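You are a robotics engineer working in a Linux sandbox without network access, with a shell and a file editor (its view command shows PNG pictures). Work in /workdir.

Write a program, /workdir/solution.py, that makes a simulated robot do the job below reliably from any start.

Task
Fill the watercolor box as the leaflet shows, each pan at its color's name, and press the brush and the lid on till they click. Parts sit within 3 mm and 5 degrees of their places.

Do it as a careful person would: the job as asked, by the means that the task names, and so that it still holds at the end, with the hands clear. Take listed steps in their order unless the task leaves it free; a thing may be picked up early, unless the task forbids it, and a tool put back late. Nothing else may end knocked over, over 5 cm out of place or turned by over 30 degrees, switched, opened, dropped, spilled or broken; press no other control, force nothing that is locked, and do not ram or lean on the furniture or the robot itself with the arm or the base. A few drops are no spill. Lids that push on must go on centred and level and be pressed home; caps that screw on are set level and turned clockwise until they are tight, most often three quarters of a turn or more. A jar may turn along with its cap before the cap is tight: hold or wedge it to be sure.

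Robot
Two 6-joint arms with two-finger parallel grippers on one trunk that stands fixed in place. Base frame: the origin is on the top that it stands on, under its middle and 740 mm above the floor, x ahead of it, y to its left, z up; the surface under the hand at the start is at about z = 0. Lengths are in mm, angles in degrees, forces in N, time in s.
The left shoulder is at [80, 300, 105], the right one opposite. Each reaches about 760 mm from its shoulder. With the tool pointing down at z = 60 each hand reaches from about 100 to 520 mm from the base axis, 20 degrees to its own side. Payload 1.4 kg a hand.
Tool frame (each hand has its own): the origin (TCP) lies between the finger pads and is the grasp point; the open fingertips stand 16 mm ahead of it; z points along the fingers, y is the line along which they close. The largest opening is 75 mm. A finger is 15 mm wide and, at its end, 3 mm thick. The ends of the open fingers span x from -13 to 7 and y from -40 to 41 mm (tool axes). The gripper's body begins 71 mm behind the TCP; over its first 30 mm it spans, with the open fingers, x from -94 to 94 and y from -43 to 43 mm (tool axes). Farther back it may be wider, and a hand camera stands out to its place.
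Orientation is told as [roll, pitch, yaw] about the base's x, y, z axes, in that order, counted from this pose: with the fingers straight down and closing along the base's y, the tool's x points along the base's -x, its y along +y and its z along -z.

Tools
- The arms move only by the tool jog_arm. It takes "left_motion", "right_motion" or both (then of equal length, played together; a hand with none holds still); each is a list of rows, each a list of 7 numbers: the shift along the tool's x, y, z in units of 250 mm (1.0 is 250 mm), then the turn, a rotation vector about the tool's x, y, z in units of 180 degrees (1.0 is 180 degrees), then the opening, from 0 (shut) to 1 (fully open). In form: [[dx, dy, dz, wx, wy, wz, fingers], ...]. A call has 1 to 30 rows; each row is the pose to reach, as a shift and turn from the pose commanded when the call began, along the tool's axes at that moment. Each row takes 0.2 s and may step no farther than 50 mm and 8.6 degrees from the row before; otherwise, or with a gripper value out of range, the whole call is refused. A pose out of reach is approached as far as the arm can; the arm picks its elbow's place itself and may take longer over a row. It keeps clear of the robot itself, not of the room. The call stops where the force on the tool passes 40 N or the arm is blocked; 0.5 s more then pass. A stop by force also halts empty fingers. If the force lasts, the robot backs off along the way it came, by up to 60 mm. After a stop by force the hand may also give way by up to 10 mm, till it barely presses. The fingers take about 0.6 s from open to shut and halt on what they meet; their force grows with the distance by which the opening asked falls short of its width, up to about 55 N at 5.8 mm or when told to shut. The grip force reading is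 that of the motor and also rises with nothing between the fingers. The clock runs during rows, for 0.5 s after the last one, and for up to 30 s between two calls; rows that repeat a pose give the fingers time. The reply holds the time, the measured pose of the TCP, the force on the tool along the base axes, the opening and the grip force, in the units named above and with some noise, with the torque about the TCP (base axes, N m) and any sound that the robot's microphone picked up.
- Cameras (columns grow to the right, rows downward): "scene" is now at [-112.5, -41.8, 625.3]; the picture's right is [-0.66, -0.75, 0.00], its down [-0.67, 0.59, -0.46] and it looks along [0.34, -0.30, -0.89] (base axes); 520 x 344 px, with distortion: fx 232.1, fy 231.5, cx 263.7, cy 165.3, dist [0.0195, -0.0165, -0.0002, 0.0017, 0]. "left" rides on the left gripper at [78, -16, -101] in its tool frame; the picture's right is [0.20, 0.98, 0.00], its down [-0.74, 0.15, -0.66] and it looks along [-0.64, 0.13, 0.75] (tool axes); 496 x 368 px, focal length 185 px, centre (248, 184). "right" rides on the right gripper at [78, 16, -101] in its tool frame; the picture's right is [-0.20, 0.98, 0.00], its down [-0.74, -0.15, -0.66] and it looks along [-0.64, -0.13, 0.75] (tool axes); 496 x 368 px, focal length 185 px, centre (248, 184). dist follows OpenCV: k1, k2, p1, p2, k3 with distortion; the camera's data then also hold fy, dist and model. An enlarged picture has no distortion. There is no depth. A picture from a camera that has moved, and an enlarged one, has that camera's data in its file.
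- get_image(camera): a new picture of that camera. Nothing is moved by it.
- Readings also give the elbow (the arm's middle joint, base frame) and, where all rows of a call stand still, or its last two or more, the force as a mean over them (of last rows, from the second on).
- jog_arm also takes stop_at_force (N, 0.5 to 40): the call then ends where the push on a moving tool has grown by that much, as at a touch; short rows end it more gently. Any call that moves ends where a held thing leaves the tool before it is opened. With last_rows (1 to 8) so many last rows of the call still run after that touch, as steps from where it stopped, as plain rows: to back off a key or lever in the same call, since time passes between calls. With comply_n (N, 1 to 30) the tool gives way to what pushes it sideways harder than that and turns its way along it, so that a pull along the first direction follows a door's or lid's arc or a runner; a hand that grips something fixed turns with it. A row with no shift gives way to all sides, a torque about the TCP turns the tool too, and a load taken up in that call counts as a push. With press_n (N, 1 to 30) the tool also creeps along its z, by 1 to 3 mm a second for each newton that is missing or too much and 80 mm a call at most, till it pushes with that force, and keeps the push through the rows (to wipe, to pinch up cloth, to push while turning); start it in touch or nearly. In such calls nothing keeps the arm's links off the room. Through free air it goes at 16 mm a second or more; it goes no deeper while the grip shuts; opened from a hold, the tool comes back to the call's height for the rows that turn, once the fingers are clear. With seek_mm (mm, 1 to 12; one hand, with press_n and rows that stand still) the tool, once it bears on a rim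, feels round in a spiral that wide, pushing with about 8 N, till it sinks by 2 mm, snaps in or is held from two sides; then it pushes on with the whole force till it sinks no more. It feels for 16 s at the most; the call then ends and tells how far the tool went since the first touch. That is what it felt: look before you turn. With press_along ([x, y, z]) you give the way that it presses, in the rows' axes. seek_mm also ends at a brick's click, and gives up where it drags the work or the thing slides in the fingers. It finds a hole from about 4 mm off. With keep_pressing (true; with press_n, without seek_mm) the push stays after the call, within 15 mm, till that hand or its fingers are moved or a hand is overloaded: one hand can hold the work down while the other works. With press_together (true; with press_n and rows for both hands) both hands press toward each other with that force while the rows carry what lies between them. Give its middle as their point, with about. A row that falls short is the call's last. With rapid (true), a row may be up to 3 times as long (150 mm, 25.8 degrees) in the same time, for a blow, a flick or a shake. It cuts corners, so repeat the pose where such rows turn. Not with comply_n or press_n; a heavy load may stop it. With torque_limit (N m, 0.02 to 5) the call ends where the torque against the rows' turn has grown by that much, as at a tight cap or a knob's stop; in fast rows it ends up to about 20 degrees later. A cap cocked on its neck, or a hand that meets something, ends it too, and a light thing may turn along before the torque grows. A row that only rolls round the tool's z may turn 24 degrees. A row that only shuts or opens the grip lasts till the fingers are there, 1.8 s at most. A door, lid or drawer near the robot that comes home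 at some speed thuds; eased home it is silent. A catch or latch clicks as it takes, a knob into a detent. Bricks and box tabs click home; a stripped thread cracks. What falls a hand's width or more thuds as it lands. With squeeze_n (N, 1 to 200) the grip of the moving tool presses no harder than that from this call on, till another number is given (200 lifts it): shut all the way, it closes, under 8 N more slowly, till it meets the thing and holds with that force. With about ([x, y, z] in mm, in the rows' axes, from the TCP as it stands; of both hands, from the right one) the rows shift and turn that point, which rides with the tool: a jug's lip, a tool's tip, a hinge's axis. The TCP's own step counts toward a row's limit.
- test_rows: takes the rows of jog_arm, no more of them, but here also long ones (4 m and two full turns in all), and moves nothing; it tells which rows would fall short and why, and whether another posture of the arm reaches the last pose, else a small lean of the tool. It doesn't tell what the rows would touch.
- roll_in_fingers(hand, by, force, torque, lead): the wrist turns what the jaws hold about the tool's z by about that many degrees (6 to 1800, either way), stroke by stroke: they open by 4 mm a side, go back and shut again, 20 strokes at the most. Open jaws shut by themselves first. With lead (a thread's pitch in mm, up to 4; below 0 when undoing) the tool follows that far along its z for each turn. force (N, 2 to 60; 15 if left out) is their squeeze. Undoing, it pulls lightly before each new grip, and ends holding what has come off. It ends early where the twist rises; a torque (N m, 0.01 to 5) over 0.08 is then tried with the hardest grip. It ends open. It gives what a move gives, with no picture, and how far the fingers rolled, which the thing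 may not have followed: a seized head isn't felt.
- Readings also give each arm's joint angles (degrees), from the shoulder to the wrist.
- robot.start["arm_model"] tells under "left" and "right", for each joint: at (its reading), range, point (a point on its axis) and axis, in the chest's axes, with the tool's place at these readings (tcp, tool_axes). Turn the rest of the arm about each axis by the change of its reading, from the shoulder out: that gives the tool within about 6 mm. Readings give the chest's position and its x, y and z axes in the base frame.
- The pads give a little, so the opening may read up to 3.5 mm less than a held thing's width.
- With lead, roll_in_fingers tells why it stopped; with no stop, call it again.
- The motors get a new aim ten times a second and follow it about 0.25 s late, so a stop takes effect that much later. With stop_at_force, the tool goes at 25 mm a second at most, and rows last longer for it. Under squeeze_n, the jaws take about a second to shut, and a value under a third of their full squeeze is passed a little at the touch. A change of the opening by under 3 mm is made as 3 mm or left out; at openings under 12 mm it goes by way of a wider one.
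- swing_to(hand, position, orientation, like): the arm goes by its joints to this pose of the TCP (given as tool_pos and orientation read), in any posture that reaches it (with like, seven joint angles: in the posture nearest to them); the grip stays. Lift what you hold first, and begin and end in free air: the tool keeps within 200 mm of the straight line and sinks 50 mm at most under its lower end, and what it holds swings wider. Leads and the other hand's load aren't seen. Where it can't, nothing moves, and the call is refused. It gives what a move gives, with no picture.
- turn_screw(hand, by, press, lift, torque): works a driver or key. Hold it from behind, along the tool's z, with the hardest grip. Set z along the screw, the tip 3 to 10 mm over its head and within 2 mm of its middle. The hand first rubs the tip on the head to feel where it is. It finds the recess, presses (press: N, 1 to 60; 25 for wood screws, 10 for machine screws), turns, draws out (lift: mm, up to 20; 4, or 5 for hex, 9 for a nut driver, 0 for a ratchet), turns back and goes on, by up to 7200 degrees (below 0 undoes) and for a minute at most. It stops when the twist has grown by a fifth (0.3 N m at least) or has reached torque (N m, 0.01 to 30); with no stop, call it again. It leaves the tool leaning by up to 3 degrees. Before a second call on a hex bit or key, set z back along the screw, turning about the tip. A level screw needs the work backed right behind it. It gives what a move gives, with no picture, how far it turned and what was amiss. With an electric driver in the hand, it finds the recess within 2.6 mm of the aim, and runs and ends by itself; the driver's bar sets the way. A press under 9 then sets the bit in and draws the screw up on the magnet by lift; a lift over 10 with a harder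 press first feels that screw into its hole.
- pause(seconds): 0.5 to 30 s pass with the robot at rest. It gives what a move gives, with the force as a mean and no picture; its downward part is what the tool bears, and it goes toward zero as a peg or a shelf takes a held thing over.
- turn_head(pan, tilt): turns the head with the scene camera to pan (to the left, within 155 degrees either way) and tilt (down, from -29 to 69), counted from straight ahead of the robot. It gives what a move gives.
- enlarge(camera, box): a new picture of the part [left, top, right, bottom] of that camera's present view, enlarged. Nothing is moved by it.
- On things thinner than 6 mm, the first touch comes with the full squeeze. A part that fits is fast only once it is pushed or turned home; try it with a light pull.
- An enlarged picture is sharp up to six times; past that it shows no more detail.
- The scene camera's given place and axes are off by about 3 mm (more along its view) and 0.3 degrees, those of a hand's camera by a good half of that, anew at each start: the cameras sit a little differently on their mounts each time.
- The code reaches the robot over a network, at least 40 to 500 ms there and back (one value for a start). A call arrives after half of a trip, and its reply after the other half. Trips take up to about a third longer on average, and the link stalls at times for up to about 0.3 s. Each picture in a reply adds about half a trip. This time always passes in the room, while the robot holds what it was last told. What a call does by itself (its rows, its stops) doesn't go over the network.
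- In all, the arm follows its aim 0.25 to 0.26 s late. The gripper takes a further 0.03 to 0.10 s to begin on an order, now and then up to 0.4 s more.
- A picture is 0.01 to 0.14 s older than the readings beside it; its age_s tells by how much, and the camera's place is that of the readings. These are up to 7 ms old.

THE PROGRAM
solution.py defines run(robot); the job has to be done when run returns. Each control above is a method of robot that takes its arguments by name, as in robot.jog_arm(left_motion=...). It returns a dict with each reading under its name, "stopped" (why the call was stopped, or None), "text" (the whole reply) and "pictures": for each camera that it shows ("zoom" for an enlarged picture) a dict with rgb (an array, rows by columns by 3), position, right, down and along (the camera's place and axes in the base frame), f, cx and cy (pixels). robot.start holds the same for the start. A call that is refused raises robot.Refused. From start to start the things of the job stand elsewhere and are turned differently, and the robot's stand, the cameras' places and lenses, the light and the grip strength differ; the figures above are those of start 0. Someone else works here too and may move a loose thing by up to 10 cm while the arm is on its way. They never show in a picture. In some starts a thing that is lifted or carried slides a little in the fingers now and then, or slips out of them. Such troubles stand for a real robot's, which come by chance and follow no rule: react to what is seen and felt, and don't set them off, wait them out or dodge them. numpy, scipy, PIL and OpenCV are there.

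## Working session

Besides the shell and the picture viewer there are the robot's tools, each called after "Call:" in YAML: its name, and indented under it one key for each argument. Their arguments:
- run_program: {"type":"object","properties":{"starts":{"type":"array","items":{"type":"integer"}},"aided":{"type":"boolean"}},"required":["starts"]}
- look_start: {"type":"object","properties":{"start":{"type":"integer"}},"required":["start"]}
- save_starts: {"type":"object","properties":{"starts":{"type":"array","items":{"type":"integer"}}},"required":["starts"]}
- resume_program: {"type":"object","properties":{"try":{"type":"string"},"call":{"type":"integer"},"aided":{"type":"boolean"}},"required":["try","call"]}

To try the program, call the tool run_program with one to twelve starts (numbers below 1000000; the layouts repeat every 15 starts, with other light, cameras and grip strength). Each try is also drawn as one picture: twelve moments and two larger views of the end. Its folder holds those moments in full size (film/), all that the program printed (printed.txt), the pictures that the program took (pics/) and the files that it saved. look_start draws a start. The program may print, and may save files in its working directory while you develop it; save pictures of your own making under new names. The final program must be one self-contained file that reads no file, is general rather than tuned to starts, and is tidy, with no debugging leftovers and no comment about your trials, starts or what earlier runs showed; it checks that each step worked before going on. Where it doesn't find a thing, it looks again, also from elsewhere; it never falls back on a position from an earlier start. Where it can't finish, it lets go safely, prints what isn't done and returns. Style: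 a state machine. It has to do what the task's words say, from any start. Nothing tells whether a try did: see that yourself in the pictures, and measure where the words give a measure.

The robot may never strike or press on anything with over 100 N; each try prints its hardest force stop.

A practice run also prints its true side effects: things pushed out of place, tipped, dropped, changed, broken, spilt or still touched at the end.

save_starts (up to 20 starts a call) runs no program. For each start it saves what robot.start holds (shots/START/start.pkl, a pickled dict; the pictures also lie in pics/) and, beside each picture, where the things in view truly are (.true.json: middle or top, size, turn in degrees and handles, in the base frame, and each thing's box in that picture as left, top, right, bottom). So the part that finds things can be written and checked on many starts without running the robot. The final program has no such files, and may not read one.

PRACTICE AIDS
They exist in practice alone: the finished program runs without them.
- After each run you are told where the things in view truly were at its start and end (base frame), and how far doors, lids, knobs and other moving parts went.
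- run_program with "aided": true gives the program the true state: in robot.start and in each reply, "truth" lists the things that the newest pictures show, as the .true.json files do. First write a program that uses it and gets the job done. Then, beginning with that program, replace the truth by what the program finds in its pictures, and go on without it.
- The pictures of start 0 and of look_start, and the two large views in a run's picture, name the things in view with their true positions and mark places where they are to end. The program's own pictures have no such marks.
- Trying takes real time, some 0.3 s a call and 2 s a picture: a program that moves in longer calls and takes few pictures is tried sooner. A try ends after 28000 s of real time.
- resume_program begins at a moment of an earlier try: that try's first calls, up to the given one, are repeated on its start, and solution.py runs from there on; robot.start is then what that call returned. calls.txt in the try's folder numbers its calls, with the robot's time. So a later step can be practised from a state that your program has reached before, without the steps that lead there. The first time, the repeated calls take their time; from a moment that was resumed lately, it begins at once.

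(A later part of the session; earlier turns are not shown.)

```bash
cd /workdir; cat src/p4b*.py src/p5*.py
```

```text
# ---------------------------------------------------------------------------------------------
# Finding things on the table
# ---------------------------------------------------------------------------------------------

def features(view, table):
    """Maps from 0 to 1 of what a picture shows; table is the colour of the bare top."""
    white, shades = view.layer("white", 0.6), view.layer("colour", 0.6) / np.sqrt(table + 5)
    least, most = shades.min(2), shades.max(2)
    square = np.ones((5, 5), np.uint8)
    edges = cv2.morphologyEx(white, cv2.MORPH_GRADIENT, square[2:, 2:])
    maps = {
        "line": cv2.morphologyEx(white, cv2.MORPH_TOPHAT, square),
        "edge": edges / 0.8,
        "light": (least - 1.03) / 0.12,
        "dark": (0.93 - most) / 0.12,
        "red": (shades[..., 0] - shades[..., 1] - 0.04) / 0.12,
        "vivid": (most - least - 0.15) / 0.1,
        "bare": np.min([(0.1 - most + least) / 0.04, (0.25 - abs(least - 0.97)) / 0.08,
                        (0.8 - edges) / 0.4], 0),
    }
    return {name: np.clip(image, 0, 1, out=image) for name, image in maps.items()}


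def ring(size, step):
    return loop(size, (0, 0, 0), step)[:, :2]


def patch(size, at, step):
    return grid(*[np.arange(step - s, s, 2 * step) / 2 for s in size]) + at


@dataclass
class Pattern:
    """How a kind of thing looks from above."""
    kind: str
    step: float
    yaws: range
    count: int  # how many of the likeliest places to look into
    share: float  # of its edges, how many have to show there
    marks: list  # features, each with the height and the points at which it shows


PATTERNS = [
    Pattern("tray", 5, range(0, 360, 5), 3, 0.6, [
        ("dark", DECK, patch((250, 20), (0, 0), 5)),
        ("dark", DECK, np.vstack([patch((90, 10), (80, y), 5) for y in (58, -58)])),
        ("not dark", DECK, patch((140, 10), (-44, 58), 5)),
        ("not dark", DECK, patch((140, 10), (-44, -58), 5)), ("bare", 7, ring((295, 175), 5))]),
    Pattern("pan", 1.5, range(0, 180, 10), 16, 0.48, [
        ("line", 14, side) for side in np.split(ring((22.5, 34.5), 1.15), [20, 50, 70])] + [
        ("not line", 14, patch((12, 24), (0, 0), 1.5))]),
    Pattern("pan", 2.5, range(0, 180, 12), 12, 0.45, [
        ("vivid", 14, patch((17.5, 30), (0, 0), 2.5)), ("not vivid", 14, ring((30, 42), 2.5))]),
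    Pattern("vial", 2, range(1), 6, 0.55, [
        ("dark", 30, ring(11, 2)), ("red", 18, ring(18, 2)), ("bare", 15, ring(56, 2))]),
    Pattern("dish", 2, range(0, 90, 10), 4, 0.7, [
        ("light", 18, side) for side in np.split(ring((40, 40), 2), 4)] + [
        ("bare", 9, ring((70, 70), 3))]),
    Pattern("brush", 2.5, range(0, 180, 4), 4, 0.55, [
        ("red", BRUSH_AXIS, patch((50, 5), (x, 0), 2.5)) for x in (-27, 27)] + [
        ("not red", BRUSH_AXIS, patch((100, 5), (0, y), 2.5)) for y in (12, -12)]),
    Pattern("cup", 1.5, range(1), 14, 0.4, [
        ("edge", 28, arc) for arc in np.array_split(ring(35, 1.5), 4)] + [
        ("bare", 14, ring(76, 3))]),
    Pattern("lid", 3, range(0, 180, 6), 5, 0.65, [
        ("dark", 50, patch((30, 9), (x, 0), 3)) for x in (-17, 17)] + [
        ("bare", 50, side) for side in np.split(ring((104, 60), 4), [26, 41, 67])]),
]


def likely_poses(view, maps, free, pattern, area):
    """The level poses in an area (two corners) at which the picture looks most like a pattern."""
    plans = []
    xs, ys = (np.arange(low, high, pattern.step) for low, high in np.transpose(area))
    for name, z, _ in pattern.marks:
        pixels = view.show(np.stack(np.meshgrid(xs, ys, z, indexing="ij"), -1)[:, :, 0])
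        values, negated = sample(maps[name.split()[-1]], pixels), name.startswith("not")
        unseen = np.float32(0.6 if negated or name == "bare" else 0.1)
        plans.append(np.where(sample(free, pixels) * view.holds(pixels),
                              1 - values if negated else values, unseen))
    best, yaws = np.zeros((2, len(xs), len(ys)), np.float32)
    for yaw in pattern.yaws:
        scores = 1.0
        for plan, (_, _, points) in zip(plans, pattern.marks):
            cells = np.round(points @ turn(Z, yaw)[:2, :2].T / pattern.step).astype(int)
            half = abs(cells).max(0)
            kernel = np.zeros(2 * half + 1, np.float32)
            np.add.at(kernel, tuple((cells + half).T), 1 / len(cells))
            scores = scores * cv2.filter2D(plan, -1, kernel)
        yaws[scores > best] = yaw
        best = np.maximum(best, scores)
    poses, near = [], int(22 / pattern.step)
    while len(poses) < pattern.count and best.max() > 0.1:
        i, j = np.unravel_index(best.argmax(), best.shape)
        poses.append(flat(xs[i], ys[j], yaws[i, j]))
        best[max(i - near, 0):i + near, max(j - near, 0):j + near] = 0
    if pattern.kind == "brush":  # only its red part was looked for, which lies off its middle
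        return [pose @ flat(x, 0, yaw, BRUSH_AXIS) for pose in poses
                for x, yaw in ((19, 0), (-19, 180))]
    return poses


def settle(view, kind, pose, reach, twist, spread, cover, outline=None):
    """Fit a thing that lies within reach (mm) and twist (degrees) of the pose."""
    outline, layer = OUTLINES[kind] if outline is None else outline, LAYERS[kind]
    scale = view.focal / np.linalg.norm((view.camera - pose)[:3, 3])
    step = max(reach / 9, 1.0, 1.3 / scale)
    turns = int(np.radians(twist) * abs(outline[:, :2]).max() / step / 1.5 + 0.7)
    shifts = np.linspace(-reach, reach, 2 * int(reach / step) + 1)
    yaws = np.linspace(-twist, twist, 2 * turns + 1) * (turns > 0)
    poses = pose @ flat(*grid(shifts, shifts, yaws).T)
    contrasts = outline_contrast(view, outline[::1 + len(outline) // 120], poses,
                                 float(np.clip(round(step * scale / 1.5), 1, 4)), layer)
    fits = []
    for _ in range(1 + int(reach / 10)):
        best = poses[contrasts.argmax()]
        contrasts[np.hypot(*(poses - best)[:, :2, 3].T) < 2.5 * step] = -1
        fits.append(fit_outline(view, outline, best, spread, 1.5 * step, cover, layer))
    fit = best_of(fits)
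    if kind == "brush":  # the wrong way round, it has no brown bristles beyond a bare ferrule
        points = carry(fit.pose, grid((47, 63), (0,), (3,)))
        ferrule, bristles = sample(view.layer("red"), view.show(points))
        fit.share *= 1.0 if bristles > ferrule + 0.5 else 0.7
    return fit


def hunt(view, outline, guess, cover):
    """Fit the tray in a picture whose camera may be some centimetres and degrees off."""
    chance, best = np.random.default_rng(0), Fit(guess, 0.0, 0.0, None)
    for scale, blur in ((1, 4), (1, 3), (0.5, 3), (0.3, 2)):
        motions = chance.normal(size=(750, 6)) * scale * (14, 14, 12, 2.5, 2.5, 3)
        poses = best.pose @ np.array([nudge(motion) for motion in motions])
        contrasts = outline_contrast(view, outline[::1 + len(outline) // 120], poses, blur)
        best = best_of([best] + [fit_outline(view, outline, pose, (20, 20, 20, 4, 4, 5), 8, cover)
                                 for pose in poses[np.argsort(-contrasts)[:3]]])
        if best.share > 0.7:
            break
    return best


# The red, green and blue light that each paint gives back, counted in that of the bare top.
PAINTS = {
    "yellow": (3.41, 2.47, 0.09), "orange": (3.25, 0.87, 0.11), "red": (2.53, 0.07, 0.10),
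    "pink": (3.15, 0.38, 1.14), "purple": (0.72, 0.20, 1.53), "blue": (0.11, 0.44, 2.13),
    "teal": (0.07, 1.52, 1.50), "green": (0.16, 1.41, 0.26), "brown": (0.73, 0.32, 0.17),
    "black": (0.11, 0.10, 0.11),
}


def paint_of(view, pose, table):
    """The name of the paint in the pan at this pose, or None if it is like none of them."""
    pixels = view.show(carry(pose, grid(np.linspace(-7, 7, 5), np.linspace(-12, 12, 7), (14,))))
    gains, glares = grid(np.linspace(0.75, 1.27, 5), (0, 0.04, 0.1, 0.17, 0.25, 0.35)).T[..., None]
    lights = np.array(list(PAINTS.values()))[:, None] * gains + glares
    misses = np.minimum(table * lights ** (1 / 2.2), 254) - np.median(sample(view.rgb, pixels), 0)
    misses = np.linalg.norm(misses, axis=-1).min(1) / table.mean()
    return list(PAINTS)[misses.argmin()] if misses.min() < 0.25 else None


def find_leaflet(view, free, cover):
    """The fit of the leaflet's sheet: bright paper with darker things around it."""
    paper = features(view, ground_colour(view, (300, 0), 240, free))["light"]
    face, inner, outer = (
        carry(LEAFLET_SHEET @ shift(0, LEAFLET_HEIGHT / 2), np.pad(points, ((0, 0), (0, 1))))
        for points in (patch((400, 280), (0, 0), 45), ring((385, 265), 30), ring((455, 335), 30)))

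    def score(poses):
        total = 0
        for points, weight, level in ((face, 1, 0.5), (inner, 1.5, 0.5), (outer, -1, 0.25)):
            pixels = view.show(carry(poses, points))
            seen = sample(free, pixels) * view.holds(pixels)
            total = total + weight * (seen * (sample(paper, pixels) - level)).mean(1)
        return total

    def fit(pose):
        return fit_outline(view, OUTLINES["leaflet"], pose, (20, 20, 3, 2, 2, 5), 22, cover)

    def merit(found):
        return found.share ** 2 * found.sight + score(found.pose[None])[0] / 3

    poses = flat(*grid(np.arange(200, 901, 25), np.arange(-700, 701, 25), np.arange(0, 360, 8)).T)
    poses = poses[(poses[:, :3, 1] * poses[:, :3, 3]).sum(1) > -60]  # those that face the robot
    scores = np.concatenate([score(part) for part in np.array_split(poses, 30)])
    best = max(map(fit, poses[np.argsort(-scores)[:30]]), key=merit)
    for motion in np.random.default_rng(0).normal(size=(60, 6)) * (15, 15, 8, 4, 3, 3):
        if best.share < 0.9:  # it may stand askew
            best = max(best, fit(best.pose @ nudge(motion)), key=merit)
    return best
# ---------------------------------------------------------------------------------------------
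# The arms
# ---------------------------------------------------------------------------------------------

class Trouble(Exception):
    """A step did not work."""


# The doubt in an arm's errors: its base's shift and tilt, its joints' offsets, and how far they
# give for each N m of weight.
ERROR_SPREADS = np.array([8, 8, 6, 1, 1.3] + [1.5, 1.5, 1.5, 2.5, 2, 3] + [0.1, 0.2, 0.6, 1.2])
STIFFNESS = np.array([280.0, 280.0, 155.0, 14.0, 14.0, 11.0])  # of the joints, in N m a radian
ROW_UNITS = np.array([250.0] * 3 + [180.0] * 3)
LINK_MASSES = ((1.2, (0, 0, 132)), (1.0, (-55, 0, 125)), (0.45, (0, 0, 55)), (0.4, (0, 0, 10)),
               (0.6, (8, 0, 80)))


def weight_torques(hand, joints):
    """The torques that the arm's own weight puts on the second to the fifth joint."""
    frames = joint_frames(hand, joints)
    torques, mass, moment = [], 0.0, 0.0
    for i in range(5, 0, -1):
        link_mass, middle = LINK_MASSES[i - 1]
        mass += link_mass
        moment = moment + link_mass * (frames[i] @ (*middle, 1))
        lever, axis = moment - mass * frames[i][..., 3], frames[i][..., JOINT_AXES[i]]
        torques.append((lever[..., 0] * axis[..., 1] - lever[..., 1] * axis[..., 0]) * 0.00981)
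    return np.stack(torques[:0:-1], -1)


class Arm:
    """An arm with a model of how far its readings are off. Poses are true, postures are read."""

    def __init__(self, robot, hand):
        self.robot, self.hand = robot, hand
        self.forget()
        self.load = None  # the part that the fingers hold
        self.held = None  # its pose in the tool's frame
        self.clicks = 0  # how many were heard during its moves
        self.opening = OPENING  # as last asked for
        self.note(robot.start)
        self.told_mount = inverse(self.read_pose) @ View.of(robot.start["pictures"][hand]).camera
        self.mount = self.told_mount

    def forget(self):
        self.errors, self.knowledge = np.zeros(len(ERROR_SPREADS)), np.diag(ERROR_SPREADS ** -2)
        self.looks = 0  # how many it has learned from
        self.taught = False  # it has been to the tray to learn

    def find_fingertips(self):
        """Correct the camera's mount by where the fingertips show, unless that is done."""
        if self.mount is self.told_mount:
            view = self.look(carry(self.pose, [(0, 0, 8)]), 2.5)
            view.camera = self.mount
            fit = fit_outline(view, finger_outline(self.width), np.eye(4), [2] * 3 + [0.01] * 3, 4)
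            if fit.share > 0.75:
                self.mount = inverse(fit.pose) @ self.mount

    def note(self, reply):
        turned = Rotation.from_euler("xyz", reply[self.hand + "_orientation"], degrees=True)
        self.read_pose = nudge([*reply[self.hand + "_tool_pos"], *turned.as_rotvec(True)]) @ DOWN
        self.joints = joints_for(self.hand, self.read_pose)
        self.width = float(reply[self.hand + "_width"])
        self.clicks += any(line.startswith("heard") and ("snap" in line or "click" in line)
                           for line in reply["text"].splitlines())

    def slips(self, joints, errors):
        """The true place of the base, and by how much the joints differ from their readings."""
        base = arm_base(self.hand)
        offsets = errors[5:11] + np.zeros(np.shape(joints))
        offsets[..., 1:5] += errors[11:] * weight_torques(self.hand, joints)
        return base @ nudge([*errors[:5], 0]) @ inverse(base), offsets

    def frames(self, joints, errors=None):
        base, offsets = self.slips(joints, self.errors if errors is None else errors)
        return [base @ frame for frame in joint_frames(self.hand, joints + offsets)]

    @property
    def pose(self):
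        return self.frames(self.joints)[-1]

    @property
    def load_pose(self):
        return self.pose @ self.held

    def balls(self, joints=None):
        frames = self.frames(self.joints if joints is None else joints)
        return body_balls(frames, hand_balls(self.hand, round(self.width)))

    def posture_for(self, pose):
        base, _ = self.slips(self.joints, self.errors)
        true = joints_for(self.hand, inverse(base) @ pose)
        return true - self.slips(true - self.errors[5:11], self.errors)[1]

    def learn(self, seen, expected, spread):
        """Improve the model from a thing that seems to be at seen and is known to be at expected.

        Returns where the thing seems to be by the new model.
        """
        held = inverse(self.pose) @ seen
        root = np.linalg.cholesky(self.knowledge).T

        def misfit(errors):
            off = motion_of(inverse(expected) @ self.frames(self.joints, errors)[-1] @ held)
            return np.r_[off / spread, root @ (errors - self.errors)]

        found = least_squares(misfit, self.errors, method="lm")
        self.errors, self.knowledge = found.x, found.jac.T @ found.jac
        self.looks += 1
        return self.pose @ held

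    def look(self, points=None, zoom=1.0):
        """A picture of the hand camera; with a zoom, of the part around these points."""
        if zoom == 1:
            picture = self.robot.get_image(camera=self.hand)["pictures"][self.hand]
        else:
            whole = View.of(self.robot.start["pictures"][self.hand])
            whole.camera, half = self.pose @ self.mount, whole.size / zoom / 2
            middle = np.clip(whole.show(points).mean(0), half, whole.size - half)
            box = [int(round(edge)) for edge in (*(middle - half), *(middle + half))]
            picture = self.robot.enlarge(camera=self.hand, box=box)["pictures"]["zoom"]
        view = View.of(picture)
        self.read_pose = view.camera @ inverse(self.told_mount)
        self.joints = joints_for(self.hand, self.read_pose)
        view.camera = self.pose @ self.mount
        return view

    def play(self, poses, opening=None, **options):
        """Send one row for each of these read poses. Returns the last reply."""
        self.opening = self.opening if opening is None else float(np.clip(opening, 0, OPENING))
        start = self.read_pose
        for first in range(0, len(poses), 20):
            rows = [[*(motion_of(inverse(start) @ pose) / ROW_UNITS).tolist(),
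                     self.opening / OPENING] for pose in poses[first:first + 20]]
            reply = self.robot.jog_arm(**{self.hand + "_motion": rows}, **options)
            self.note(reply)
            if reply["stopped"]:
                break
            start = poses[first + len(rows) - 1]
        return reply

    def follow(self, postures, opening=None):
        reply = self.play(tool_pose(self.hand, postures), opening)
        if reply["stopped"]:
            raise Trouble(f"the {self.hand} arm was stopped: {reply['stopped']}")

    def postures_for(self, poses):
        postures = self.posture_for(np.array(poses))
        if joint_room(postures).min() < -1:
            raise Trouble(f"the {self.hand} arm does not reach there")
        return postures

    def trace(self, poses, opening=None):
        """Go through these poses, one for each row."""
        return self.play(tool_pose(self.hand, self.postures_for(poses)), opening)

    def slide(self, *poses, step=12.0, opening=None):
        """Go through poses nearby, on straight lines."""
        rows = []
        for start, end in zip((self.pose, *poses), poses):
            rows += between(start, end, step)
        return self.trace(rows, opening)

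    def bearing(self, poses, forces):
        """The poses to ask for, so that the fingertips push with these forces at those given.

        The joints are soft: each has to be sent as much farther as it gives under the force.
        """
        postures = self.postures_for(poses)
        frames = joint_frames(self.hand, postures)
        tips = carry(frames[-1], [(0, 0, FINGER_REACH - 3)])[:, 0]
        torques = [(frame[:, :3, axis] * np.cross(tips - frame[:, :3, 3], forces)).sum(1) / 1000
                   for frame, axis in zip(frames, JOINT_AXES)]
        return tool_pose(self.hand, postures + np.degrees(np.transpose(torques) / STIFFNESS))

    def set_fingers(self, opening, **options):
        return self.play([self.read_pose], opening, **options)


def between(start, end, step):
    """Poses on the straight way from start to end, without the first."""
    motion = motion_of(inverse(start) @ end)
    count = int(max(np.linalg.norm(motion[:3]) / step, np.linalg.norm(motion[3:]) / 4)) + 1
    return [start @ nudge(motion * (i + 1) / count) for i in range(count)]


def spaced(hand, postures):
    """Postures on the way through the given ones, near enough to each other to be rows."""
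    steps = []
    for start, end in zip(postures, postures[1:]):
        fine = tool_pose(hand, np.linspace(start, end, 21))
        moves = [motion_of(inverse(a) @ b) for a, b in zip(fine, fine[1:])]
        fastest = np.linalg.norm(np.reshape(moves, (20, 2, 3)), axis=-1).max(0) * 20
        count = int(max(fastest[0] / 35, fastest[1] / 7.5, abs(end - start).max() / 7.5)) + 1
        steps.append(np.linspace(start, end, count + 1)[1:])
    return np.vstack(steps)
```

```bash
cd /workdir; cat src/p6*.py src/p8*.py
```

```text
# ---------------------------------------------------------------------------------------------
# Room to move
# ---------------------------------------------------------------------------------------------

TUCKED = np.array([0.0, -25.0, 110.0, 84.0, 0.0, 0.0])  # the hand high and near the arm's base
PARKED = np.array([0.0, -40.0, 90.0, 84.0, 0.0, 0.0])  # folded up over the base
JOINT_WEIGHTS = np.array([1.0, 1.0, 0.9, 0.55, 0.4, 0.25])  # how far each joint moves the hand


@dataclass
class Room:
    """What one arm has to keep clear of, besides the table and itself."""
    arm: Arm
    blocks: list
    balls: tuple

    def gaps_at(self, postures, tool_balls):
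        """The room that each posture leaves to things, and to the robot's own body.

        Both are below zero where it is out of reach. Bulky parts count as larger than they are.
        """
        postures = np.asarray(postures)
        left = np.full((2,) + postures.shape[:-1], -100.0)
        reached = joint_room(postures) > -4
        if reached.any():
            frames = self.arm.frames(postures[reached])
            middles, radii = body_balls(frames, tool_balls)
            hand = slice(-len(tool_balls), None)
            own = np.linalg.norm(middles[:, hand, None] - middles[:, None, :8], axis=-1)
            own = (own - radii[:8]).min(2) - radii[hand] + 7
            feet = gaps(middles[:, 8:], radii[8:], ROBOT_FEET)
            wrist = np.hypot(*(frames[4] - frames[0])[:, :2, 3].T) - 30
            middles, radii = middles[:, 2:], radii[2:]
            bulky = radii > 9
            things = np.minimum(gaps(middles, radii, self.blocks), middles[..., 2] - radii)
            others = cdist(middles[:, bulky].reshape(-1, 3), self.balls[0]) - self.balls[1]
            others = others.min(1).reshape(len(middles), -1) - radii[bulky] - 10
            left[0, reached] = np.min([(things - 6 * bulky).min(1), others.min(1), wrist], 0)
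            left[1, reached] = np.minimum(own.min(1), feet.min(1)) + 5
        return left

    def left_at(self, postures, tool_balls):
        return self.gaps_at(postures, tool_balls).min(0)

    def cost_of(self, tools, tool_balls, margin):
        """The cost of taking the tool through poses, which lie along the array's first axis."""
        postures = self.arm.posture_for(tools)
        postures[:, joint_room(postures).min(0) <= 2.5] = np.nan
        things, body = self.gaps_at(postures, tool_balls).min(1)
        cost = (strain(postures).max(0) + np.maximum(4 + margin - things, 0) / 2
                + np.maximum(16 - body, 0) / 3)
        return np.where((things > margin) & (body > 0), cost, np.inf)

    def stopovers(self, start, goal):
        """Postures that a way from start to goal may lead through."""
        arm, chance = self.arm, np.random.default_rng(0)
        postures = []
        for end in (start, goal):
            pose, tucked = arm.frames(end)[-1], np.r_[end[0], TUCKED[1:5], end[5]]
            postures += [arm.posture_for(shift(z=height) @ pose) for height in (25, 50, 90)]
            postures += [arm.posture_for(pose @ shift(z=-40))]
            postures += [end + (tucked - end) * share for share in (0.3, 0.6, 1)]
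            for size in np.linspace(3, 25, 40):
                postures.append(end + (tucked - end) * chance.uniform(0, size / 30)
                                + chance.normal(size=6) * size * JOINT_WEIGHTS ** -0.5)
        for share, tuck in chance.uniform(size=(40, 2)):
            middle = start + (goal - start) * share
            middle[1:5] += (TUCKED[1:5] - middle[1:5]) * tuck
            postures.append(middle + chance.normal(size=6) * 5)
        return [posture for posture in postures if joint_room(posture) > 2]

    def route(self, goal, tool_balls, margin):
        """The postures of a short free way from where the arm is to the goal, or None.

        Toward its ends the way may get as tight as these are.
        """
        ends = np.array([np.clip(self.arm.joints, JOINT_LOW, JOINT_HIGH), goal])
        at_ends = self.left_at(ends, tool_balls)
        if at_ends[1] < 0:
            return None

        def free(postures):
            away = cdist(postures * JOINT_WEIGHTS, ends * JOINT_WEIGHTS)
            needed = np.minimum((at_ends - 1.5 + away * margin / 25).min(1), margin)
            return self.left_at(postures, tool_balls) > needed

        nodes = np.array(self.stopovers(*ends))
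        nodes = np.vstack([ends, nodes[free(nodes)]])
        lengths = cdist(nodes * JOINT_WEIGHTS, nodes * JOINT_WEIGHTS) + 5
        checked = np.zeros(lengths.shape, bool)
        for _ in range(600):
            before, way = dijkstra(lengths, indices=1, return_predecessors=True)[1], [0]
            while way[-1] > -1:
                way.append(before[way[-1]])
            legs = list(zip(way, way[1:-1]))
            if not legs:
                break
            for a, b in legs:
                if not checked[a, b]:
                    checked[a, b] = checked[b, a] = True
                    if not free(np.linspace(nodes[a], nodes[b], int(lengths[a, b] / 1.3))).all():
                        lengths[a, b] = lengths[b, a] = 0
                        break
            else:
                return spaced(self.arm.hand, nodes[way[:-1]])
        return None


def approach(tool, kind):
    """The poses on the way to a tool pose: clear of the neighbours, and straight over it."""
    over = shift(z=38 if kind in ("lid", "tray") else 18) @ tool
    return over @ shift(z=-22), over


def load_balls(kind, held):
    """Balls that cover a thing whose pose in the tool's frame is held."""
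    pose, half, _ = BLOCKS[kind][0]
    axes = [np.linspace(4 - h, h - 4, 2 + int(h / 12)) for h in half]
    middles = carry(held @ pose, grid(*axes))
    return np.c_[middles, np.full(len(middles), 4.0)]


def strain(postures):
    """A cost for postures near a joint's limit or with the arm stretched."""
    return ((np.maximum(12 - joint_room(postures), 0) / 6) ** 2 + abs(postures[..., 4]) / 30
            + (np.maximum(55 - postures[..., 2], 0) / 14) ** 2)


def grip_costs(room, kind, pose, slack, margin, barred=()):
    """For each grip and each twin of a thing at this pose: the cost of getting the hand there."""
    options = grips(kind)
    tools = pose @ twins(kind) @ np.array([grip.tool for grip in options])[:, None]
    costs = np.zeros(tools.shape[:2])
    for width in {grip.width for grip in options}:
        chosen = [grip.width == width for grip in options]
        costs[chosen] = room.cost_of(np.stack([tools[chosen], *approach(tools[chosen], kind)]),
                                     hand_balls(room.arm.hand, width + slack), margin)
    for hand, tool in barred:
        if hand == room.arm.hand:
            distances = (((tools - tool) * (2, 2, 2, 0.04)) ** 2).sum((-2, -1))
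            costs += 10 * np.exp(-distances)
    return costs


def vantages(room, point, distance, rolls=(0, 40, -40, 80, -80)):
    """Postures from which the hand's camera sees a point, the easiest first."""
    arm = room.arm
    outward = np.degrees(np.arctan2(*(point[:2] - arm_base(arm.hand)[:2, 3])[::-1]))
    options = grid(rolls, (0, 15, 30, 45, 60), distance * np.array([1, 1.3, 1.7, 2.2]))
    tools = np.array([flat(*point[:2], outward, point[2]) @ turn(Y, -lean) @ turn(Z, roll) @ DOWN
                      @ shift(-30, 0, -far) for roll, lean, far in options])
    postures = arm.posture_for(tools)
    free = (room.left_at(postures, hand_balls(arm.hand, OPENING)) > 25) & (joint_room(postures) > 3)
    costs = (strain(postures) + abs(options[:, 0] - rolls[0]) / 40 + options[:, 1] / 15
             + 3 * options[:, 2] / distance)
    return [postures[i] for i in np.argsort(costs) if free[i]]


def corner_first(kind, heading, rise=3.5, back=2.2, dip=2.4, push=4.0):
    """The poses, in its seat's frame, that take a part into its pocket though it is a bit off.

    The part dips one corner into the pocket, is pushed against the walls there and comes level.
    """
    half, rounding = BLOCKS[kind][0][1:]
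    way = np.array([np.cos(np.radians(heading)), np.sin(np.radians(heading)), 0])
    if rounding:
        corner, slopes = shift(*way * rounding), way * rise / (rounding + 7)
    else:
        way = np.sign(way)
        corner, slopes = shift(*way * half), way * rise / half / 2
    axis, depth = np.degrees(np.cross((0, 0, 1), slopes)), DECK - FLOOR
    # At each stage: the share of the tilt, the shift toward the corner, the height, the rows.
    stages = [(1, -back, depth + 2.5, 1), (1, -back, depth - dip, 2), (1, -back, depth - dip, 1),
              (1, push, depth - dip, 4), (0, push, 0.5, 4), (0, 0, -2, 3)]
    steps = [np.array(stages[0][:3])]
    for *stage, rows in stages[1:]:
        steps += list(np.linspace(steps[-1], stage, rows + 1)[1:])
    return np.array([shift(*(way * along)[:2], height) @ corner @ nudge([0, 0, 0, *axis * tilt])
                     @ inverse(corner) for tilt, along, height in steps])
# ---------------------------------------------------------------------------------------------
# Plans
# ---------------------------------------------------------------------------------------------

BETWEEN_ARMS = shift(230)  # a place that both hands reach with ease


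@dataclass
class Plan:
    """How a thing is taken, and where to: to its seat, or to a spot on the table."""
    cost: float
    arm: Arm
    grip: Grip
    twin: np.ndarray  # the turn of the thing that the grip refers to
    goal_twin: np.ndarray  # the same at the goal
    spot: np.ndarray = None
    hold: Fit = None  # how the thing was first seen to lie in the fingers


def best_plan(arm, kind, taking, leaving, spot=None):
    """The plan with the least cost, from the costs of all grips at both ends."""
    options, turns = grips(kind), twins(kind)
    costs = taking.min(1) + leaving.min(1) + [grip.cost for grip in options]
    i = costs.argmin()
    return Plan(costs[i], arm, options[i], turns[taking[i].argmin()], turns[leaving[i].argmin()],
                spot)


def cheapest(plans):
    return min((plan for plan in plans if plan.cost < np.inf),
               key=lambda plan: plan.cost, default=None)


def resting_places(bench, part, arms):
    """Poses on the bare table for a part, first those that these arms reach with most ease."""
    spots = bench.bare_spots(np.hypot(*BLOCKS[part.kind][0][1][:2]) + 18)
    effort = sum(abs(np.hypot(*(spots - arm_base(arm.hand)[:3, 3])[:, :2].T) - 300) for arm in arms)
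    chosen = []
    for spot in spots[np.argsort(effort)]:
        if len(chosen) < 6 and all(np.linalg.norm(spot - other) > 50 for other in chosen):
            chosen.append(spot)
    return [flat(*spot[:2], yaw, BRUSH_RADIUS * (part.kind == "brush")) for spot in chosen
            for yaw in ((0,) if part.kind in ROUND else (0, 60, 120))]


def plan_to_seat(bench, part, working):
    """A plan that seats the part; else one that sets it down where another grip can; or None."""
    kind, rooms = part.kind, {arm: bench.room(arm, part, other=PARKED) for arm in bench.arms}
    taking = {arm: grip_costs(room, kind, part.pose, 12, 1, part.barred) + 3 * (arm is not working)
              for arm, room in rooms.items()}
    seating = {arm: grip_costs(room, kind, bench.tray.pose @ part.seat, 4, 0.3)
               for arm, room in rooms.items()}
    plans = [best_plan(arm, kind, taking[arm], seating[arm]) for arm in bench.arms]
    pairs = [(taking[a].min() + seating[b].min() + 3 * (a is not b), a, b)
             for a, b in itertools.product(bench.arms, repeat=2)]
    least, first, second = min(pairs, key=lambda pair: pair[0])
    if min(plan.cost for plan in plans) > 14 and least < np.inf and part.moves < 4:
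        for spot in resting_places(bench, part, (first, second)):
            there = {arm: grip_costs(rooms[arm], kind, spot, 12, 3) for arm in {first, second}}
            plans.append(best_plan(first, kind, taking[first], there[first], spot))
            onward = best_plan(second, kind, there[second], seating[second]).cost
            plans[-1].cost += 4 + onward * (1 if onward < 12 else np.inf)
    return cheapest(plans)


def stretch_to(pose):
    """How far a pose lies from the nearer arm's base."""
    return min(apart(pose, arm_base(hand)) for hand in SIDE)


def plan_to_draw_in(bench, working):
    """A plan that slides the tray to where the hands get at it with more ease; or None."""
    def effort(pose):
        return max(stretch_to(pose), 340) + apart(pose, BETWEEN_ARMS) / 2

    tray, plans = bench.tray, []
    spots = [spot for spot in bench.slides(tray) if effort(spot) < effort(tray.pose) - 55]
    spots = sorted(spots, key=effort)[:40:4]
    for arm in bench.arms:
        room = bench.room(arm, tray, other=PARKED)
        taking = grip_costs(room, "tray", tray.pose, 12, 1, tray.barred) + (arm is not working)
        room = bench.room(arm, tray, *bench.seated(), other=PARKED)
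        for spot in spots:
            sliding = np.max([grip_costs(room, "tray", pose, 12, 1)
                              for pose in between(tray.pose, spot, 100)], 0)
            plans.append(best_plan(arm, "tray", taking, sliding, spot))
            plans[-1].cost += effort(spot) / 15
    return cheapest(plans)


@dataclass
class Stroke:
    """How the shut fingertips move the lid: they bear on it along push, and go along way."""
    cost: float
    arm: Arm
    tool: np.ndarray
    push: np.ndarray  # a unit vector
    way: np.ndarray

    @property
    def hover(self):
        return shift(*(0, 0, 25) - 12 * self.push) @ self.tool

    def rows(self):
        """The read poses for coming down, building up the push, moving and easing off."""
        length = np.linalg.norm(self.way)
        force = (12 * self.push + 3.5 * self.way / length) * -self.push[2]
        count = int(length / 6) + 1
        pushes = np.r_[0, 0, 0, np.linspace(0, 1, 7), np.ones(count + 1), 0.75, 0.5, 0.25, 0, 0, 0]
        backs = np.r_[12, 12, 6, np.zeros(count + 12), 6, 12]
        lifts = np.r_[12, np.zeros(len(pushes) - 1)]
        shares = np.clip((np.arange(len(pushes)) - 9) / count, 0, 1)
        poses = [shift(*self.way * share - back * self.push + (0, 0, lift)) @ self.tool
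                 for share, back, lift in zip(shares, backs, lifts)]
        return self.arm.bearing(poses, np.outer(pushes, force))


def best_stroke(bench, arm, points, costs, push, way):
    """The easiest stroke from one of these points on the lid, each of which has its cost."""
    if push[2] < 0:  # on its top, the fingers have to stand steep to get a hold
        asides, leans, rolls = grid((0,), (0, 15, 25, 33, 40), (90, -90)).T
    else:
        asides, leans, rolls = grid((0, 15, -15, 30, -30), (45, 55, 62), (90, -90)).T
    x, y, z = points.T[..., None]
    base = arm_base(arm.hand)
    tools = (flat(x, y, np.degrees(np.arctan2(y - base[1, 3], x - base[0, 3])) + asides, z)
             @ turn(Y, -leans) @ turn(Z, rolls) @ DOWN @ shift(z=-FINGER_REACH))
    balls, hover = hand_balls(arm.hand, 0), Stroke(0, arm, tools, push, way).hover
    coming = bench.room(arm, other=PARKED).cost_of(
        np.array([hover, shift(*-12 * push) @ tools]), balls, 0)
    moving = bench.room(arm, bench.parts[-1], other=PARKED).cost_of(
        np.array([shift(*way * share) @ tools for share in (0, 0.5, 1)]), balls, 4)
    costs = costs[:, None] + coming / 2 + moving + (leans / 25) ** 2 * -push[2]
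    return Stroke(costs.min(), arm, tools.reshape(-1, 4, 4)[costs.argmin()], push, way)


def plan_to_pull(bench, lid):
    """A stroke on the lid's top toward a place where a hand can grip its handle; or None."""
    rooms = [bench.room(arm, lid, other=PARKED) for arm in bench.arms]
    ease, slides = np.array([[grip.cost] for grip in grips("lid")]), bench.slides(lid)
    goals = (pose for pose in slides
             if any((grip_costs(room, "lid", pose, 12, 5) + ease).min() < 3.5 for room in rooms))
    nearest = sorted(slides, key=stretch_to)
    spots = grid(np.linspace(-112, 112, 15), np.linspace(-52, 52, 7), (LID_TOP,))
    spots = spots[(abs(spots[:, :2]) > (60, 30)).any(1)]
    points, insets = carry(lid.pose, spots), (BLOCKS["lid"][0][1] - abs(spots))[:, :2].min(1)
    for goal in itertools.chain(itertools.islice(goals, 0, 40, 8), nearest[:3]):
        whole = (goal - lid.pose)[:3, 3]
        length = np.linalg.norm(whole)
        levers = abs(np.cross(points - lid.pose[:3, 3], whole)[:, 2]) / max(length, 1)
        costs = levers / 40 + np.maximum(30 - insets, 0) / 5
        for most in (130, 60) if length > 20 else ():
            stroke = cheapest(best_stroke(bench, arm, points, costs, np.array([0, 0, -1]),
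                                          whole * min(1.1, most / length)) for arm in bench.arms)
            if stroke is not None:
                return stroke
    return None


def plan_to_swing(bench, lid):
    """A slanting push on one of the lid's walls that swings a corner nearer; or None."""
    half, strokes = BLOCKS["lid"][0][1], []
    for arm, (across, along) in itertools.product(bench.arms, ((X, Y), (Y, X))):
        base = carry(inverse(lid.pose), arm_base(arm.hand)[:3, 3])
        corner = carry(lid.pose, np.sign(base) * half * (1, 1, 0)) + (0, 0, 20)
        push, slant = (lid.pose[:3, axis] * np.sign(base[axis]) for axis in (across, along))
        way, insets = 50 * slant - 45 * push, np.array([55, 45, 35, 25])
        if np.linalg.norm(corner + way - arm_base(arm.hand)[:3, 3]) < np.linalg.norm(
                corner - arm_base(arm.hand)[:3, 3]) - 8:
            points = corner - np.outer(insets, slant)
            strokes.append(best_stroke(bench, arm, points, -insets / 20, -push, way))
    return cheapest(strokes)
```

```bash
cd /workdir; cat src/p7*.py
```

```text
# ---------------------------------------------------------------------------------------------
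# The bench: what is known of the things on it, and the ways to look at them
# ---------------------------------------------------------------------------------------------

AREA = ((-60, -900), (920, 900))  # the corners of the part of the table that is searched
ZOOMS = {"brush": 1.5, "lid": 2.0}  # for a close look; smaller parts take more

# Doubts in a pose: of a thing that is taken to stand level; the same, as seen from an arm whose
# errors are not quite known; of a thing that was just gripped, and that was seen in the grip.
LEVEL = (3, 3, 0.3, 0.3, 0.3, 3)
LOOSE = (5, 5, 3, 1, 1, 3)
GRIPPED = np.array([3, 0.4, 2.5, 0.6, 4, 0.6])
HELD = np.array([1, 0.4, 0.8, 0.4, 1.5, 0.4])


class Bench:
    def __init__(self, robot):
        self.robot = robot
        self.arms = [Arm(robot, hand) for hand in SIDE]
        self.tray, self.leaflet, self.rest = (Thing(k, k) for k in ("tray", "leaflet", "rest"))
        self.parts = job_parts()
        self.leaflet_merit = -1.0  # how well the leaflet showed when its pose was taken
        self.tray_is_rough = False  # it was found anew, and not yet measured from close by
        self.overviews = []  # the head camera's latest pictures, each with its mask
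        self.footholds = [pose[:2, 3] for pose in (np.eye(4), *map(arm_base, SIDE))]

    def blocks(self, *skip):
        return [block for thing in (self.tray, self.leaflet, self.rest, *self.parts)
                if thing.pose is not None and thing not in skip
                for block in blocks_of(thing.kind, thing.pose)]

    def seated(self):
        return [part for part in self.parts if part.done]

    def other(self, arm):
        return self.arms[1 - self.arms.index(arm)]

    def room(self, arm, *skip, other=None):
        """The room that an arm has; other is the posture of the second arm, if not its present."""
        middles, radii = self.other(arm).balls(other)
        return Room(arm, self.blocks(*skip),
                    (np.vstack([middles, POLE_BALLS[:, :3]]), np.r_[radii, POLE_BALLS[:, 3]]))

    def put(self, thing, pose, measured=False):
        """Note a thing's pose; the brush's rest, and what lies in the tray, go along with it."""
        thing.pose, thing.lost = pose, False
        sides = [np.linspace(-h, h, 2 + int(h / 18)) for h in BLOCKS[thing.kind][0][1][:2]]
        self.footholds += list(carry(pose, grid(*sides, (0,)))[:, :2])
        if thing.kind == "brush" and pose[2, 3] > 12 and (measured or not thing.tries):
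            self.rest.pose = levelled(pose) @ shift(-3)
        for part in self.seated() if thing is self.tray else ():
            part.pose = pose @ part.seat

    # Moving through free air

    def go(self, arm, postures, opening=None):
        """Take an arm to the first of these postures that it can get to; tells whether it did."""
        balls = hand_balls(arm.hand, round(max(arm.width, opening or 0)))
        if arm.load is not None:
            balls = np.vstack([balls, load_balls(arm.load.kind, arm.held)])
        room = self.room(arm, arm.load)
        for margin, posture in itertools.product((20 if arm.looks > 1 else 30, 10), postures[:6]):
            way = room.route(posture, balls, margin)
            if way is not None:
                arm.follow(way, opening)
                return True
        return False

    def park(self, *arms, swing=0.0):
        for arm in arms:
            posture = np.r_[swing * SIDE[arm.hand], PARKED[1:]]
            if abs(arm.joints - posture).max() > 8:
                self.go(arm, [posture])

    def take(self, arm):
        """Make this the working arm: park the other, and learn its errors from the tray."""
        self.park(self.other(arm))
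        if arm.taught:
            return
        tray, known = self.tray, self.tray.pose
        for rolls in ((0, 30, -30), (70, 50, 30), (-70, -50, -30)):
            arm.find_fingertips()
            if self.go(arm, vantages(self.room(arm), tray.middle, 110, rolls), OPENING):
                self.see_tray(arm, learn=True)
        arm.taught = True
        if arm.looks < 3 or np.linalg.norm(arm.errors / ERROR_SPREADS) > 5:
            tray.lost = True
            if not self.find(tray) or apart(tray.pose, known) > 10:
                arm.forget()
                raise Trouble("the tray was moved while an arm learned from it")

    def visit(self, point):
        """Bring a hand's camera over a point; gives that arm, or None if neither gets there."""
        for arm in self.arms[::1 if point[1] > 0 else -1]:
            if vantages(self.room(arm, other=PARKED), point, 150):
                self.take(arm)
                if self.go(arm, vantages(self.room(arm), point, 150), OPENING):
                    return arm
        return None

    # Searching

    def overview(self):
        """A sharp picture of all that the head camera sees, with its mask."""
        size = np.array(self.robot.start["pictures"]["scene"]["rgb"].shape[1::-1])
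        boxes = [[int(edge) for edge in (*corner, *(corner + 0.4 * size))]
                 for corner in grid(*np.outer(size, (0, 0.3, 0.6)))]
        view = View.joined([View.of(self.robot.enlarge(camera="scene", box=box)["pictures"]["zoom"])
                            for box in boxes])
        self.overviews = self.overviews[-2:] + [(view, past_robot(view, self.arms))]
        return self.overviews[-1]

    def find_leaflet(self):
        """Find the leaflet in the newest picture of the head camera."""
        fit = find_leaflet(*self.overviews[-1], (self.balls(*self.arms, margin=10), ()))
        if fit.share * fit.sight > self.leaflet_merit:
            self.leaflet.pose, self.leaflet_merit = fit.pose, fit.share * fit.sight

    def without_leaflet(self, view, free):
        corners = np.vstack([carry(LEAFLET_SHEET, grid((-210, 210), (0, LEAFLET_HEIGHT), (0,))),
                             grid((-210, 210), (190,), (0,))])
        edges = [a + (b - a) * share for a, b in itertools.combinations(corners, 2)
                 for share in np.linspace(0, 1, 12)]
        seen = carry(inverse(view.camera) @ self.leaflet.pose, edges)
        seen, free = seen[seen[:, 2] > 20], free.copy()
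        if len(seen) > 2:
            cv2.fillConvexPoly(free, cv2.convexHull(view.pixels(seen).astype(np.int32)), 0)
        return free

    def search(self, view, free, arm=None):
        """Note where a picture, of the head camera or of this arm's, shows things that are lost."""
        middle, area, spread = (300, 0), AREA, LEVEL
        cover = self.balls(*self.arms, margin=5), ()
        if arm is not None:
            middle = view.on_level(view.show(carry(arm.pose, (0, 0, 100))), 0)[:2]
            area, spread, cover = middle + np.array([[-190], [190]]), LOOSE, self.cover(arm)
        table = ground_colour(view, middle, 240, free)
        maps, free = features(view, table), self.without_leaflet(view, free)
        things = [self.tray, *self.parts]
        for pattern in PATTERNS:
            kind = pattern.kind
            lost = {thing.name: thing for thing in things if thing.kind == kind and thing.lost}
            if not lost or kind == "tray" and arm is not None:
                continue
            reach, twist = 4 if kind == "pan" else 12, 0.7 * pattern.yaws.step * (kind not in ROUND)
            fits = [settle(view, kind, pose, reach, twist, spread, cover, self.outline(kind))
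                    for pose in likely_poses(view, maps, free, pattern, area)]
            for fit in sorted(fits, key=lambda found: -found.share):
                name = paint_of(view, fit.pose, table) if kind == "pan" else kind
                pose = levelled(fit.pose, BRUSH_AXIS * (kind == "brush"))
                known = [blocks_of(t.kind, t.pose)[0] for t in things if not t.lost]
                if (fit.share > pattern.share and fit.sight > 0.5 and name in lost
                        and (kind == "tray" or gaps(pose[:3, 3] + (0, 0, 10), 0, known) > 5)
                        and all(apart(pose, miss) > 15 for miss in lost[name].missed)):
                    self.tray_is_rough |= kind == "tray" and any(a.looks for a in self.arms)
                    self.put(lost.pop(name), pose)
        view.layers.clear()

    def find(self, *things):
        """Look from more and more places until these things are found; tells whether they are."""
        for picture in self.pictures():
            self.search(*picture)
            if not any(thing.lost for thing in things):
                return True
        return False

    def pictures(self):
        """Pictures with their masks: past the arms, with the hands' cameras, then to the sides."""
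        for swing in (0, 60):
            self.park(*self.arms, swing=swing)
            yield self.overview()
        self.park(*self.arms)
        for spot in () if self.tray.lost else self.blind_spots():
            arm = self.visit(spot)
            if arm is not None:
                yield self.hand_picture(arm)
        self.park(*self.arms)
        pan, tilt = (float(angle) for angle in self.robot.start["head pan, tilt"])
        for aside in (35, -35):
            self.robot.turn_head(pan=pan + aside, tilt=tilt)
            picture = self.overview()
            self.robot.turn_head(pan=pan, tilt=tilt)
            yield picture

    def hand_picture(self, arm):
        view = arm.look()
        return view, past_robot(view, self.arms, 5), arm

    def blind_spots(self):
        """Where lost parts last were, and places near the things that the head camera can't see."""
        spots = grid(np.arange(40, 720, 20), np.arange(-760, 761, 20), (12,))
        for view, free in self.overviews:
            pixels = view.show(spots)
            seen = sample(self.without_leaflet(view, free), pixels) * view.holds(pixels)
            spots = spots[seen == 0]
        spots = spots[cdist(spots[:, :2], self.footholds[:3]).min(1) > 75]
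        spots = spots[gaps(spots, 0, blocks_of("leaflet", self.leaflet.pose)) > 15]
        chosen = [part.middle for part in self.parts if part.lost and part.pose is not None]
        while len(spots) and len(chosen) < 8:
            chosen.append(spots[cdist(spots[:, :2], self.footholds[3:]).min(1).argmin()])
            spots = spots[np.linalg.norm(spots - chosen[-1], axis=1) > 130]
        return chosen

    # Places on the table

    def table_spots(self):
        """Places that surely lie on the table: between those at which something stood."""
        spots = grid(np.arange(60, 800, 20), np.arange(-560, 561, 20), (0,))
        planes = ConvexHull(self.footholds).equations
        return spots[(spots[:, :2] @ planes[:, :2].T + planes[:, 2]).max(1) < 0]

    def bare_spots(self, radius):
        """Places round which the table showed bare, or held only things that are now elsewhere."""
        spots = self.table_spots()
        spots = spots[gaps(spots + (0, 0, 2), radius, self.blocks() + ROBOT_FEET) > 0]
        view, free = self.overviews[-1]
        bare = features(view, ground_colour(view, (300, 0), 240, free))["bare"] * free
        view.layers.clear()
        disc = np.vstack([loop(size * radius, (0, 0, 0), 6)[:, POINT] for size in (0.4, 1, 1.6, 2)])
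        points = spots[:, None] + disc
        vacated = KDTree(self.footholds[3:]).query(points[..., :2])[0] < 28
        return spots[np.maximum(sample(bare, view.show(points)), vacated).mean(1) > 0.9]

    def slides(self, thing):
        """The poses to which the tray or the lid can slide on a straight line, nearest first."""
        ways = self.table_spots() - thing.pose[:3, 3] * (1, 1, 0)
        ways = ways[np.argsort(np.linalg.norm(ways, axis=1))]
        rim = carry(thing.pose, loop(2 * BLOCKS[thing.kind][0][1][:2], (0, 0, 2), 15)[:, POINT])
        blocks = self.blocks(thing, *self.seated()) + ROBOT_FEET
        margin = min(20, gaps(rim, 0, blocks).min() - 3)
        for share in np.linspace(1, 0.1, 10):
            ways = ways[gaps(rim + share * ways[:, None], 0, blocks).min(1) > margin]
        return [shift(*way) @ thing.pose for way in ways]

    # Looking from close by

    def outline(self, kind):
        return tray_outline(self.parts) if kind == "tray" else OUTLINES[kind]

    def balls(self, *arms, margin=0.0):
        balls = np.vstack([np.c_[arm.balls()] for arm in arms])
        return balls[:, :3], balls[:, 3] + margin

    def cover(self, arm, blocks=()):
        """What may hide edges from an arm's camera: its hand, and these blocks."""
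        middles, radii = self.balls(arm, margin=1)
        return (middles[20:], radii[20:]), blocks

    def see_tray(self, arm, learn=False):
        """The tray's pose as this arm's camera sees it, or None if it is not in its place."""
        tray, blocks = self.tray, []
        if arm.load is not None:
            blocks += blocks_of(arm.load.kind, arm.load_pose)[arm.load.kind == "lid":]
        for part in self.seated():
            if part.kind == "pan":
                blocks += [(part.pose @ shift(z=5.5), np.array([11, 17, 5.5]), 0)]
            else:
                blocks += blocks_of(part.kind, part.pose)[part.kind == "lid":]
        cover, outline = self.cover(arm, blocks), self.outline("tray")
        for _ in range(2):
            view = arm.look()
            fit = fit_outline(view, outline, tray.pose, (4, 4, 2, 0.7, 0.7, 1), 4, cover)
            if fit.share < 0.6 or arm.looks < 3:
                wide = hunt(view, outline, tray.pose, cover)
                fit = wide if wide.share > fit.share + 0.05 else fit
            off = apart(fit.pose, tray.pose)
            if (fit.share > (0.33 if off < 3 else 0.5) and fit.sight > 0.08
                    and (arm.looks < 3 or off < (22 if self.tray_is_rough else 12))):
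                break
            arm.note(self.robot.pause(seconds=1.5))  # the arm may not have come to rest
        else:
            return None
        if not learn:
            return fit.pose
        moved = arm.looks >= 3 and (self.tray_is_rough or off > 6)
        doubt = 60 if moved else 1.5
        seen = arm.learn(fit.pose, tray.pose, (doubt, doubt, 0.6, 0.2, 0.2, doubt / 4))
        if moved:
            self.put(tray, levelled(seen))
            self.tray_is_rough = False
        return seen

    def see(self, arm, thing, reach=12.0):
        """Measure a thing that lies under the hand; tells whether it is there."""
        kind, known = thing.kind, thing.pose
        if kind == "tray":
            return self.see_tray(arm, learn=True) is not None
        view = arm.look(carry(known, sights(kind)), ZOOMS.get(kind, 2 if reach > 20 else 3))
        guesses, spread = [known], LOOSE
        if kind == "brush":  # it may lie on its rest or on the table, and point either way
            guesses = [levelled(known, z) @ way for z in {known[2, 3], BRUSH_AXIS, BRUSH_RADIUS}
                       for way in (np.eye(4), flat(-39, 0, 180))]
            spread = (5, 5, 3 if reach > 20 else 0.5, 1, 1.5 if reach > 20 else 0.5, 3)
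        fit = best_of(settle(view, kind, guess, reach, 5 * (kind not in ROUND), spread,
                             self.cover(arm)) for guess in guesses)
        seen, on_table = fit.pose, kind != "brush" and known[2, 3] < 4
        if fit.share < 0.6 or fit.sight < 0.3:
            return False
        if kind == "pan" and on_table and thing.name != paint_of(
                view, seen, ground_colour(view, thing.middle, 50)):
            return False
        if on_table:
            doubt = 4 if arm.looks < 3 or apart(seen, known) < 10 else 100
            seen = arm.learn(seen, levelled(known), np.hypot(
                2 * fit.spread, (doubt, doubt, 0.7, 1.5, 1.5, 100 if kind in ROUND else doubt)))
        height = min((guess[2, 3] for guess in guesses), key=lambda z: abs(z - seen[2, 3]))
        height += (seen[2, 3] - height) * (1 if kind in ("pan", "brush") else 0.5)
        self.put(thing, flat(*seen[:2, 3], yaw_of(known if kind in ROUND else seen), height), True)
        return True

    def see_load(self, arm, plan):
        """Measure how the part lies in the fingers; tells whether it was seen there."""
        kind, grip, first = arm.load.kind, plan.grip, plan.hold is None
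        layer, outline, cover = LAYERS[kind], OUTLINES[kind], self.cover(arm)
        view = arm.look(carry(arm.load_pose, sights(kind)), ZOOMS.get(kind, 3.5))
        order = [1, 0, 2, 4, 3, 5] if grip.crosswise else list(range(6))
        hold = Fit(arm.held, 0.9, 1, GRIPPED) if first else plan.hold
        fit = fit_outline(view, outline, arm.pose @ hold.pose, hold.spread[order], 3, cover, layer)
        if fit.share < hold.share - 0.1:  # it may have slid
            slips = grid(np.arange(-14, 14.1, 1.5), (0,), np.arange(-12, 5, 1.5), (0,),
                         np.arange(-24, 25, 4), (0,))[:, order]
            pivot = shift(*carry(grip.tool, (0, 0, 10)))
            poses = (arm.pose @ inverse(grip.tool) @ pivot
                     @ np.array([nudge(slip) for slip in slips]) @ inverse(pivot))
            contrasts = outline_contrast(view, outline[::1 + len(outline) // 100], poses, 3, layer)
            slid = best_of(fit_outline(view, outline, pose, GRIPPED[order], 2, cover, layer)
                           for pose in poses[np.argsort(-contrasts)[:3]])
            if slid.share > fit.share + 0.13:
                fit, first = slid, True
        if fit.share < 0.55:
            return False
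        arm.held = inverse(arm.pose) @ fit.pose
        if first:
            plan.hold = Fit(arm.held, min(fit.share, 0.9), fit.sight, HELD)
        return True

    def see_seated(self, arm, part):
        """The fit of a part that was let go of in its pocket, as an offset from its seat."""
        part.done = True
        frame = self.see_tray(arm)
        part.done = False
        if frame is None:
            return None
        kind, seat, outline = part.kind, frame @ part.seat, OUTLINES[part.kind]
        outline = outline[outline[:, 2] > (12 if kind == "pan" else DECK - FLOOR)]
        view = arm.look(carry(seat, sights(kind)), 3)
        fit = best_of(fit_outline(view, outline, seat @ shift(z=z), (2, 2, 2, 3, 3, 2), 2.5,
                                  self.cover(arm), LAYERS[kind]) for z in (0, 5))
        fit.pose = inverse(seat) @ fit.pose
        return fit
```

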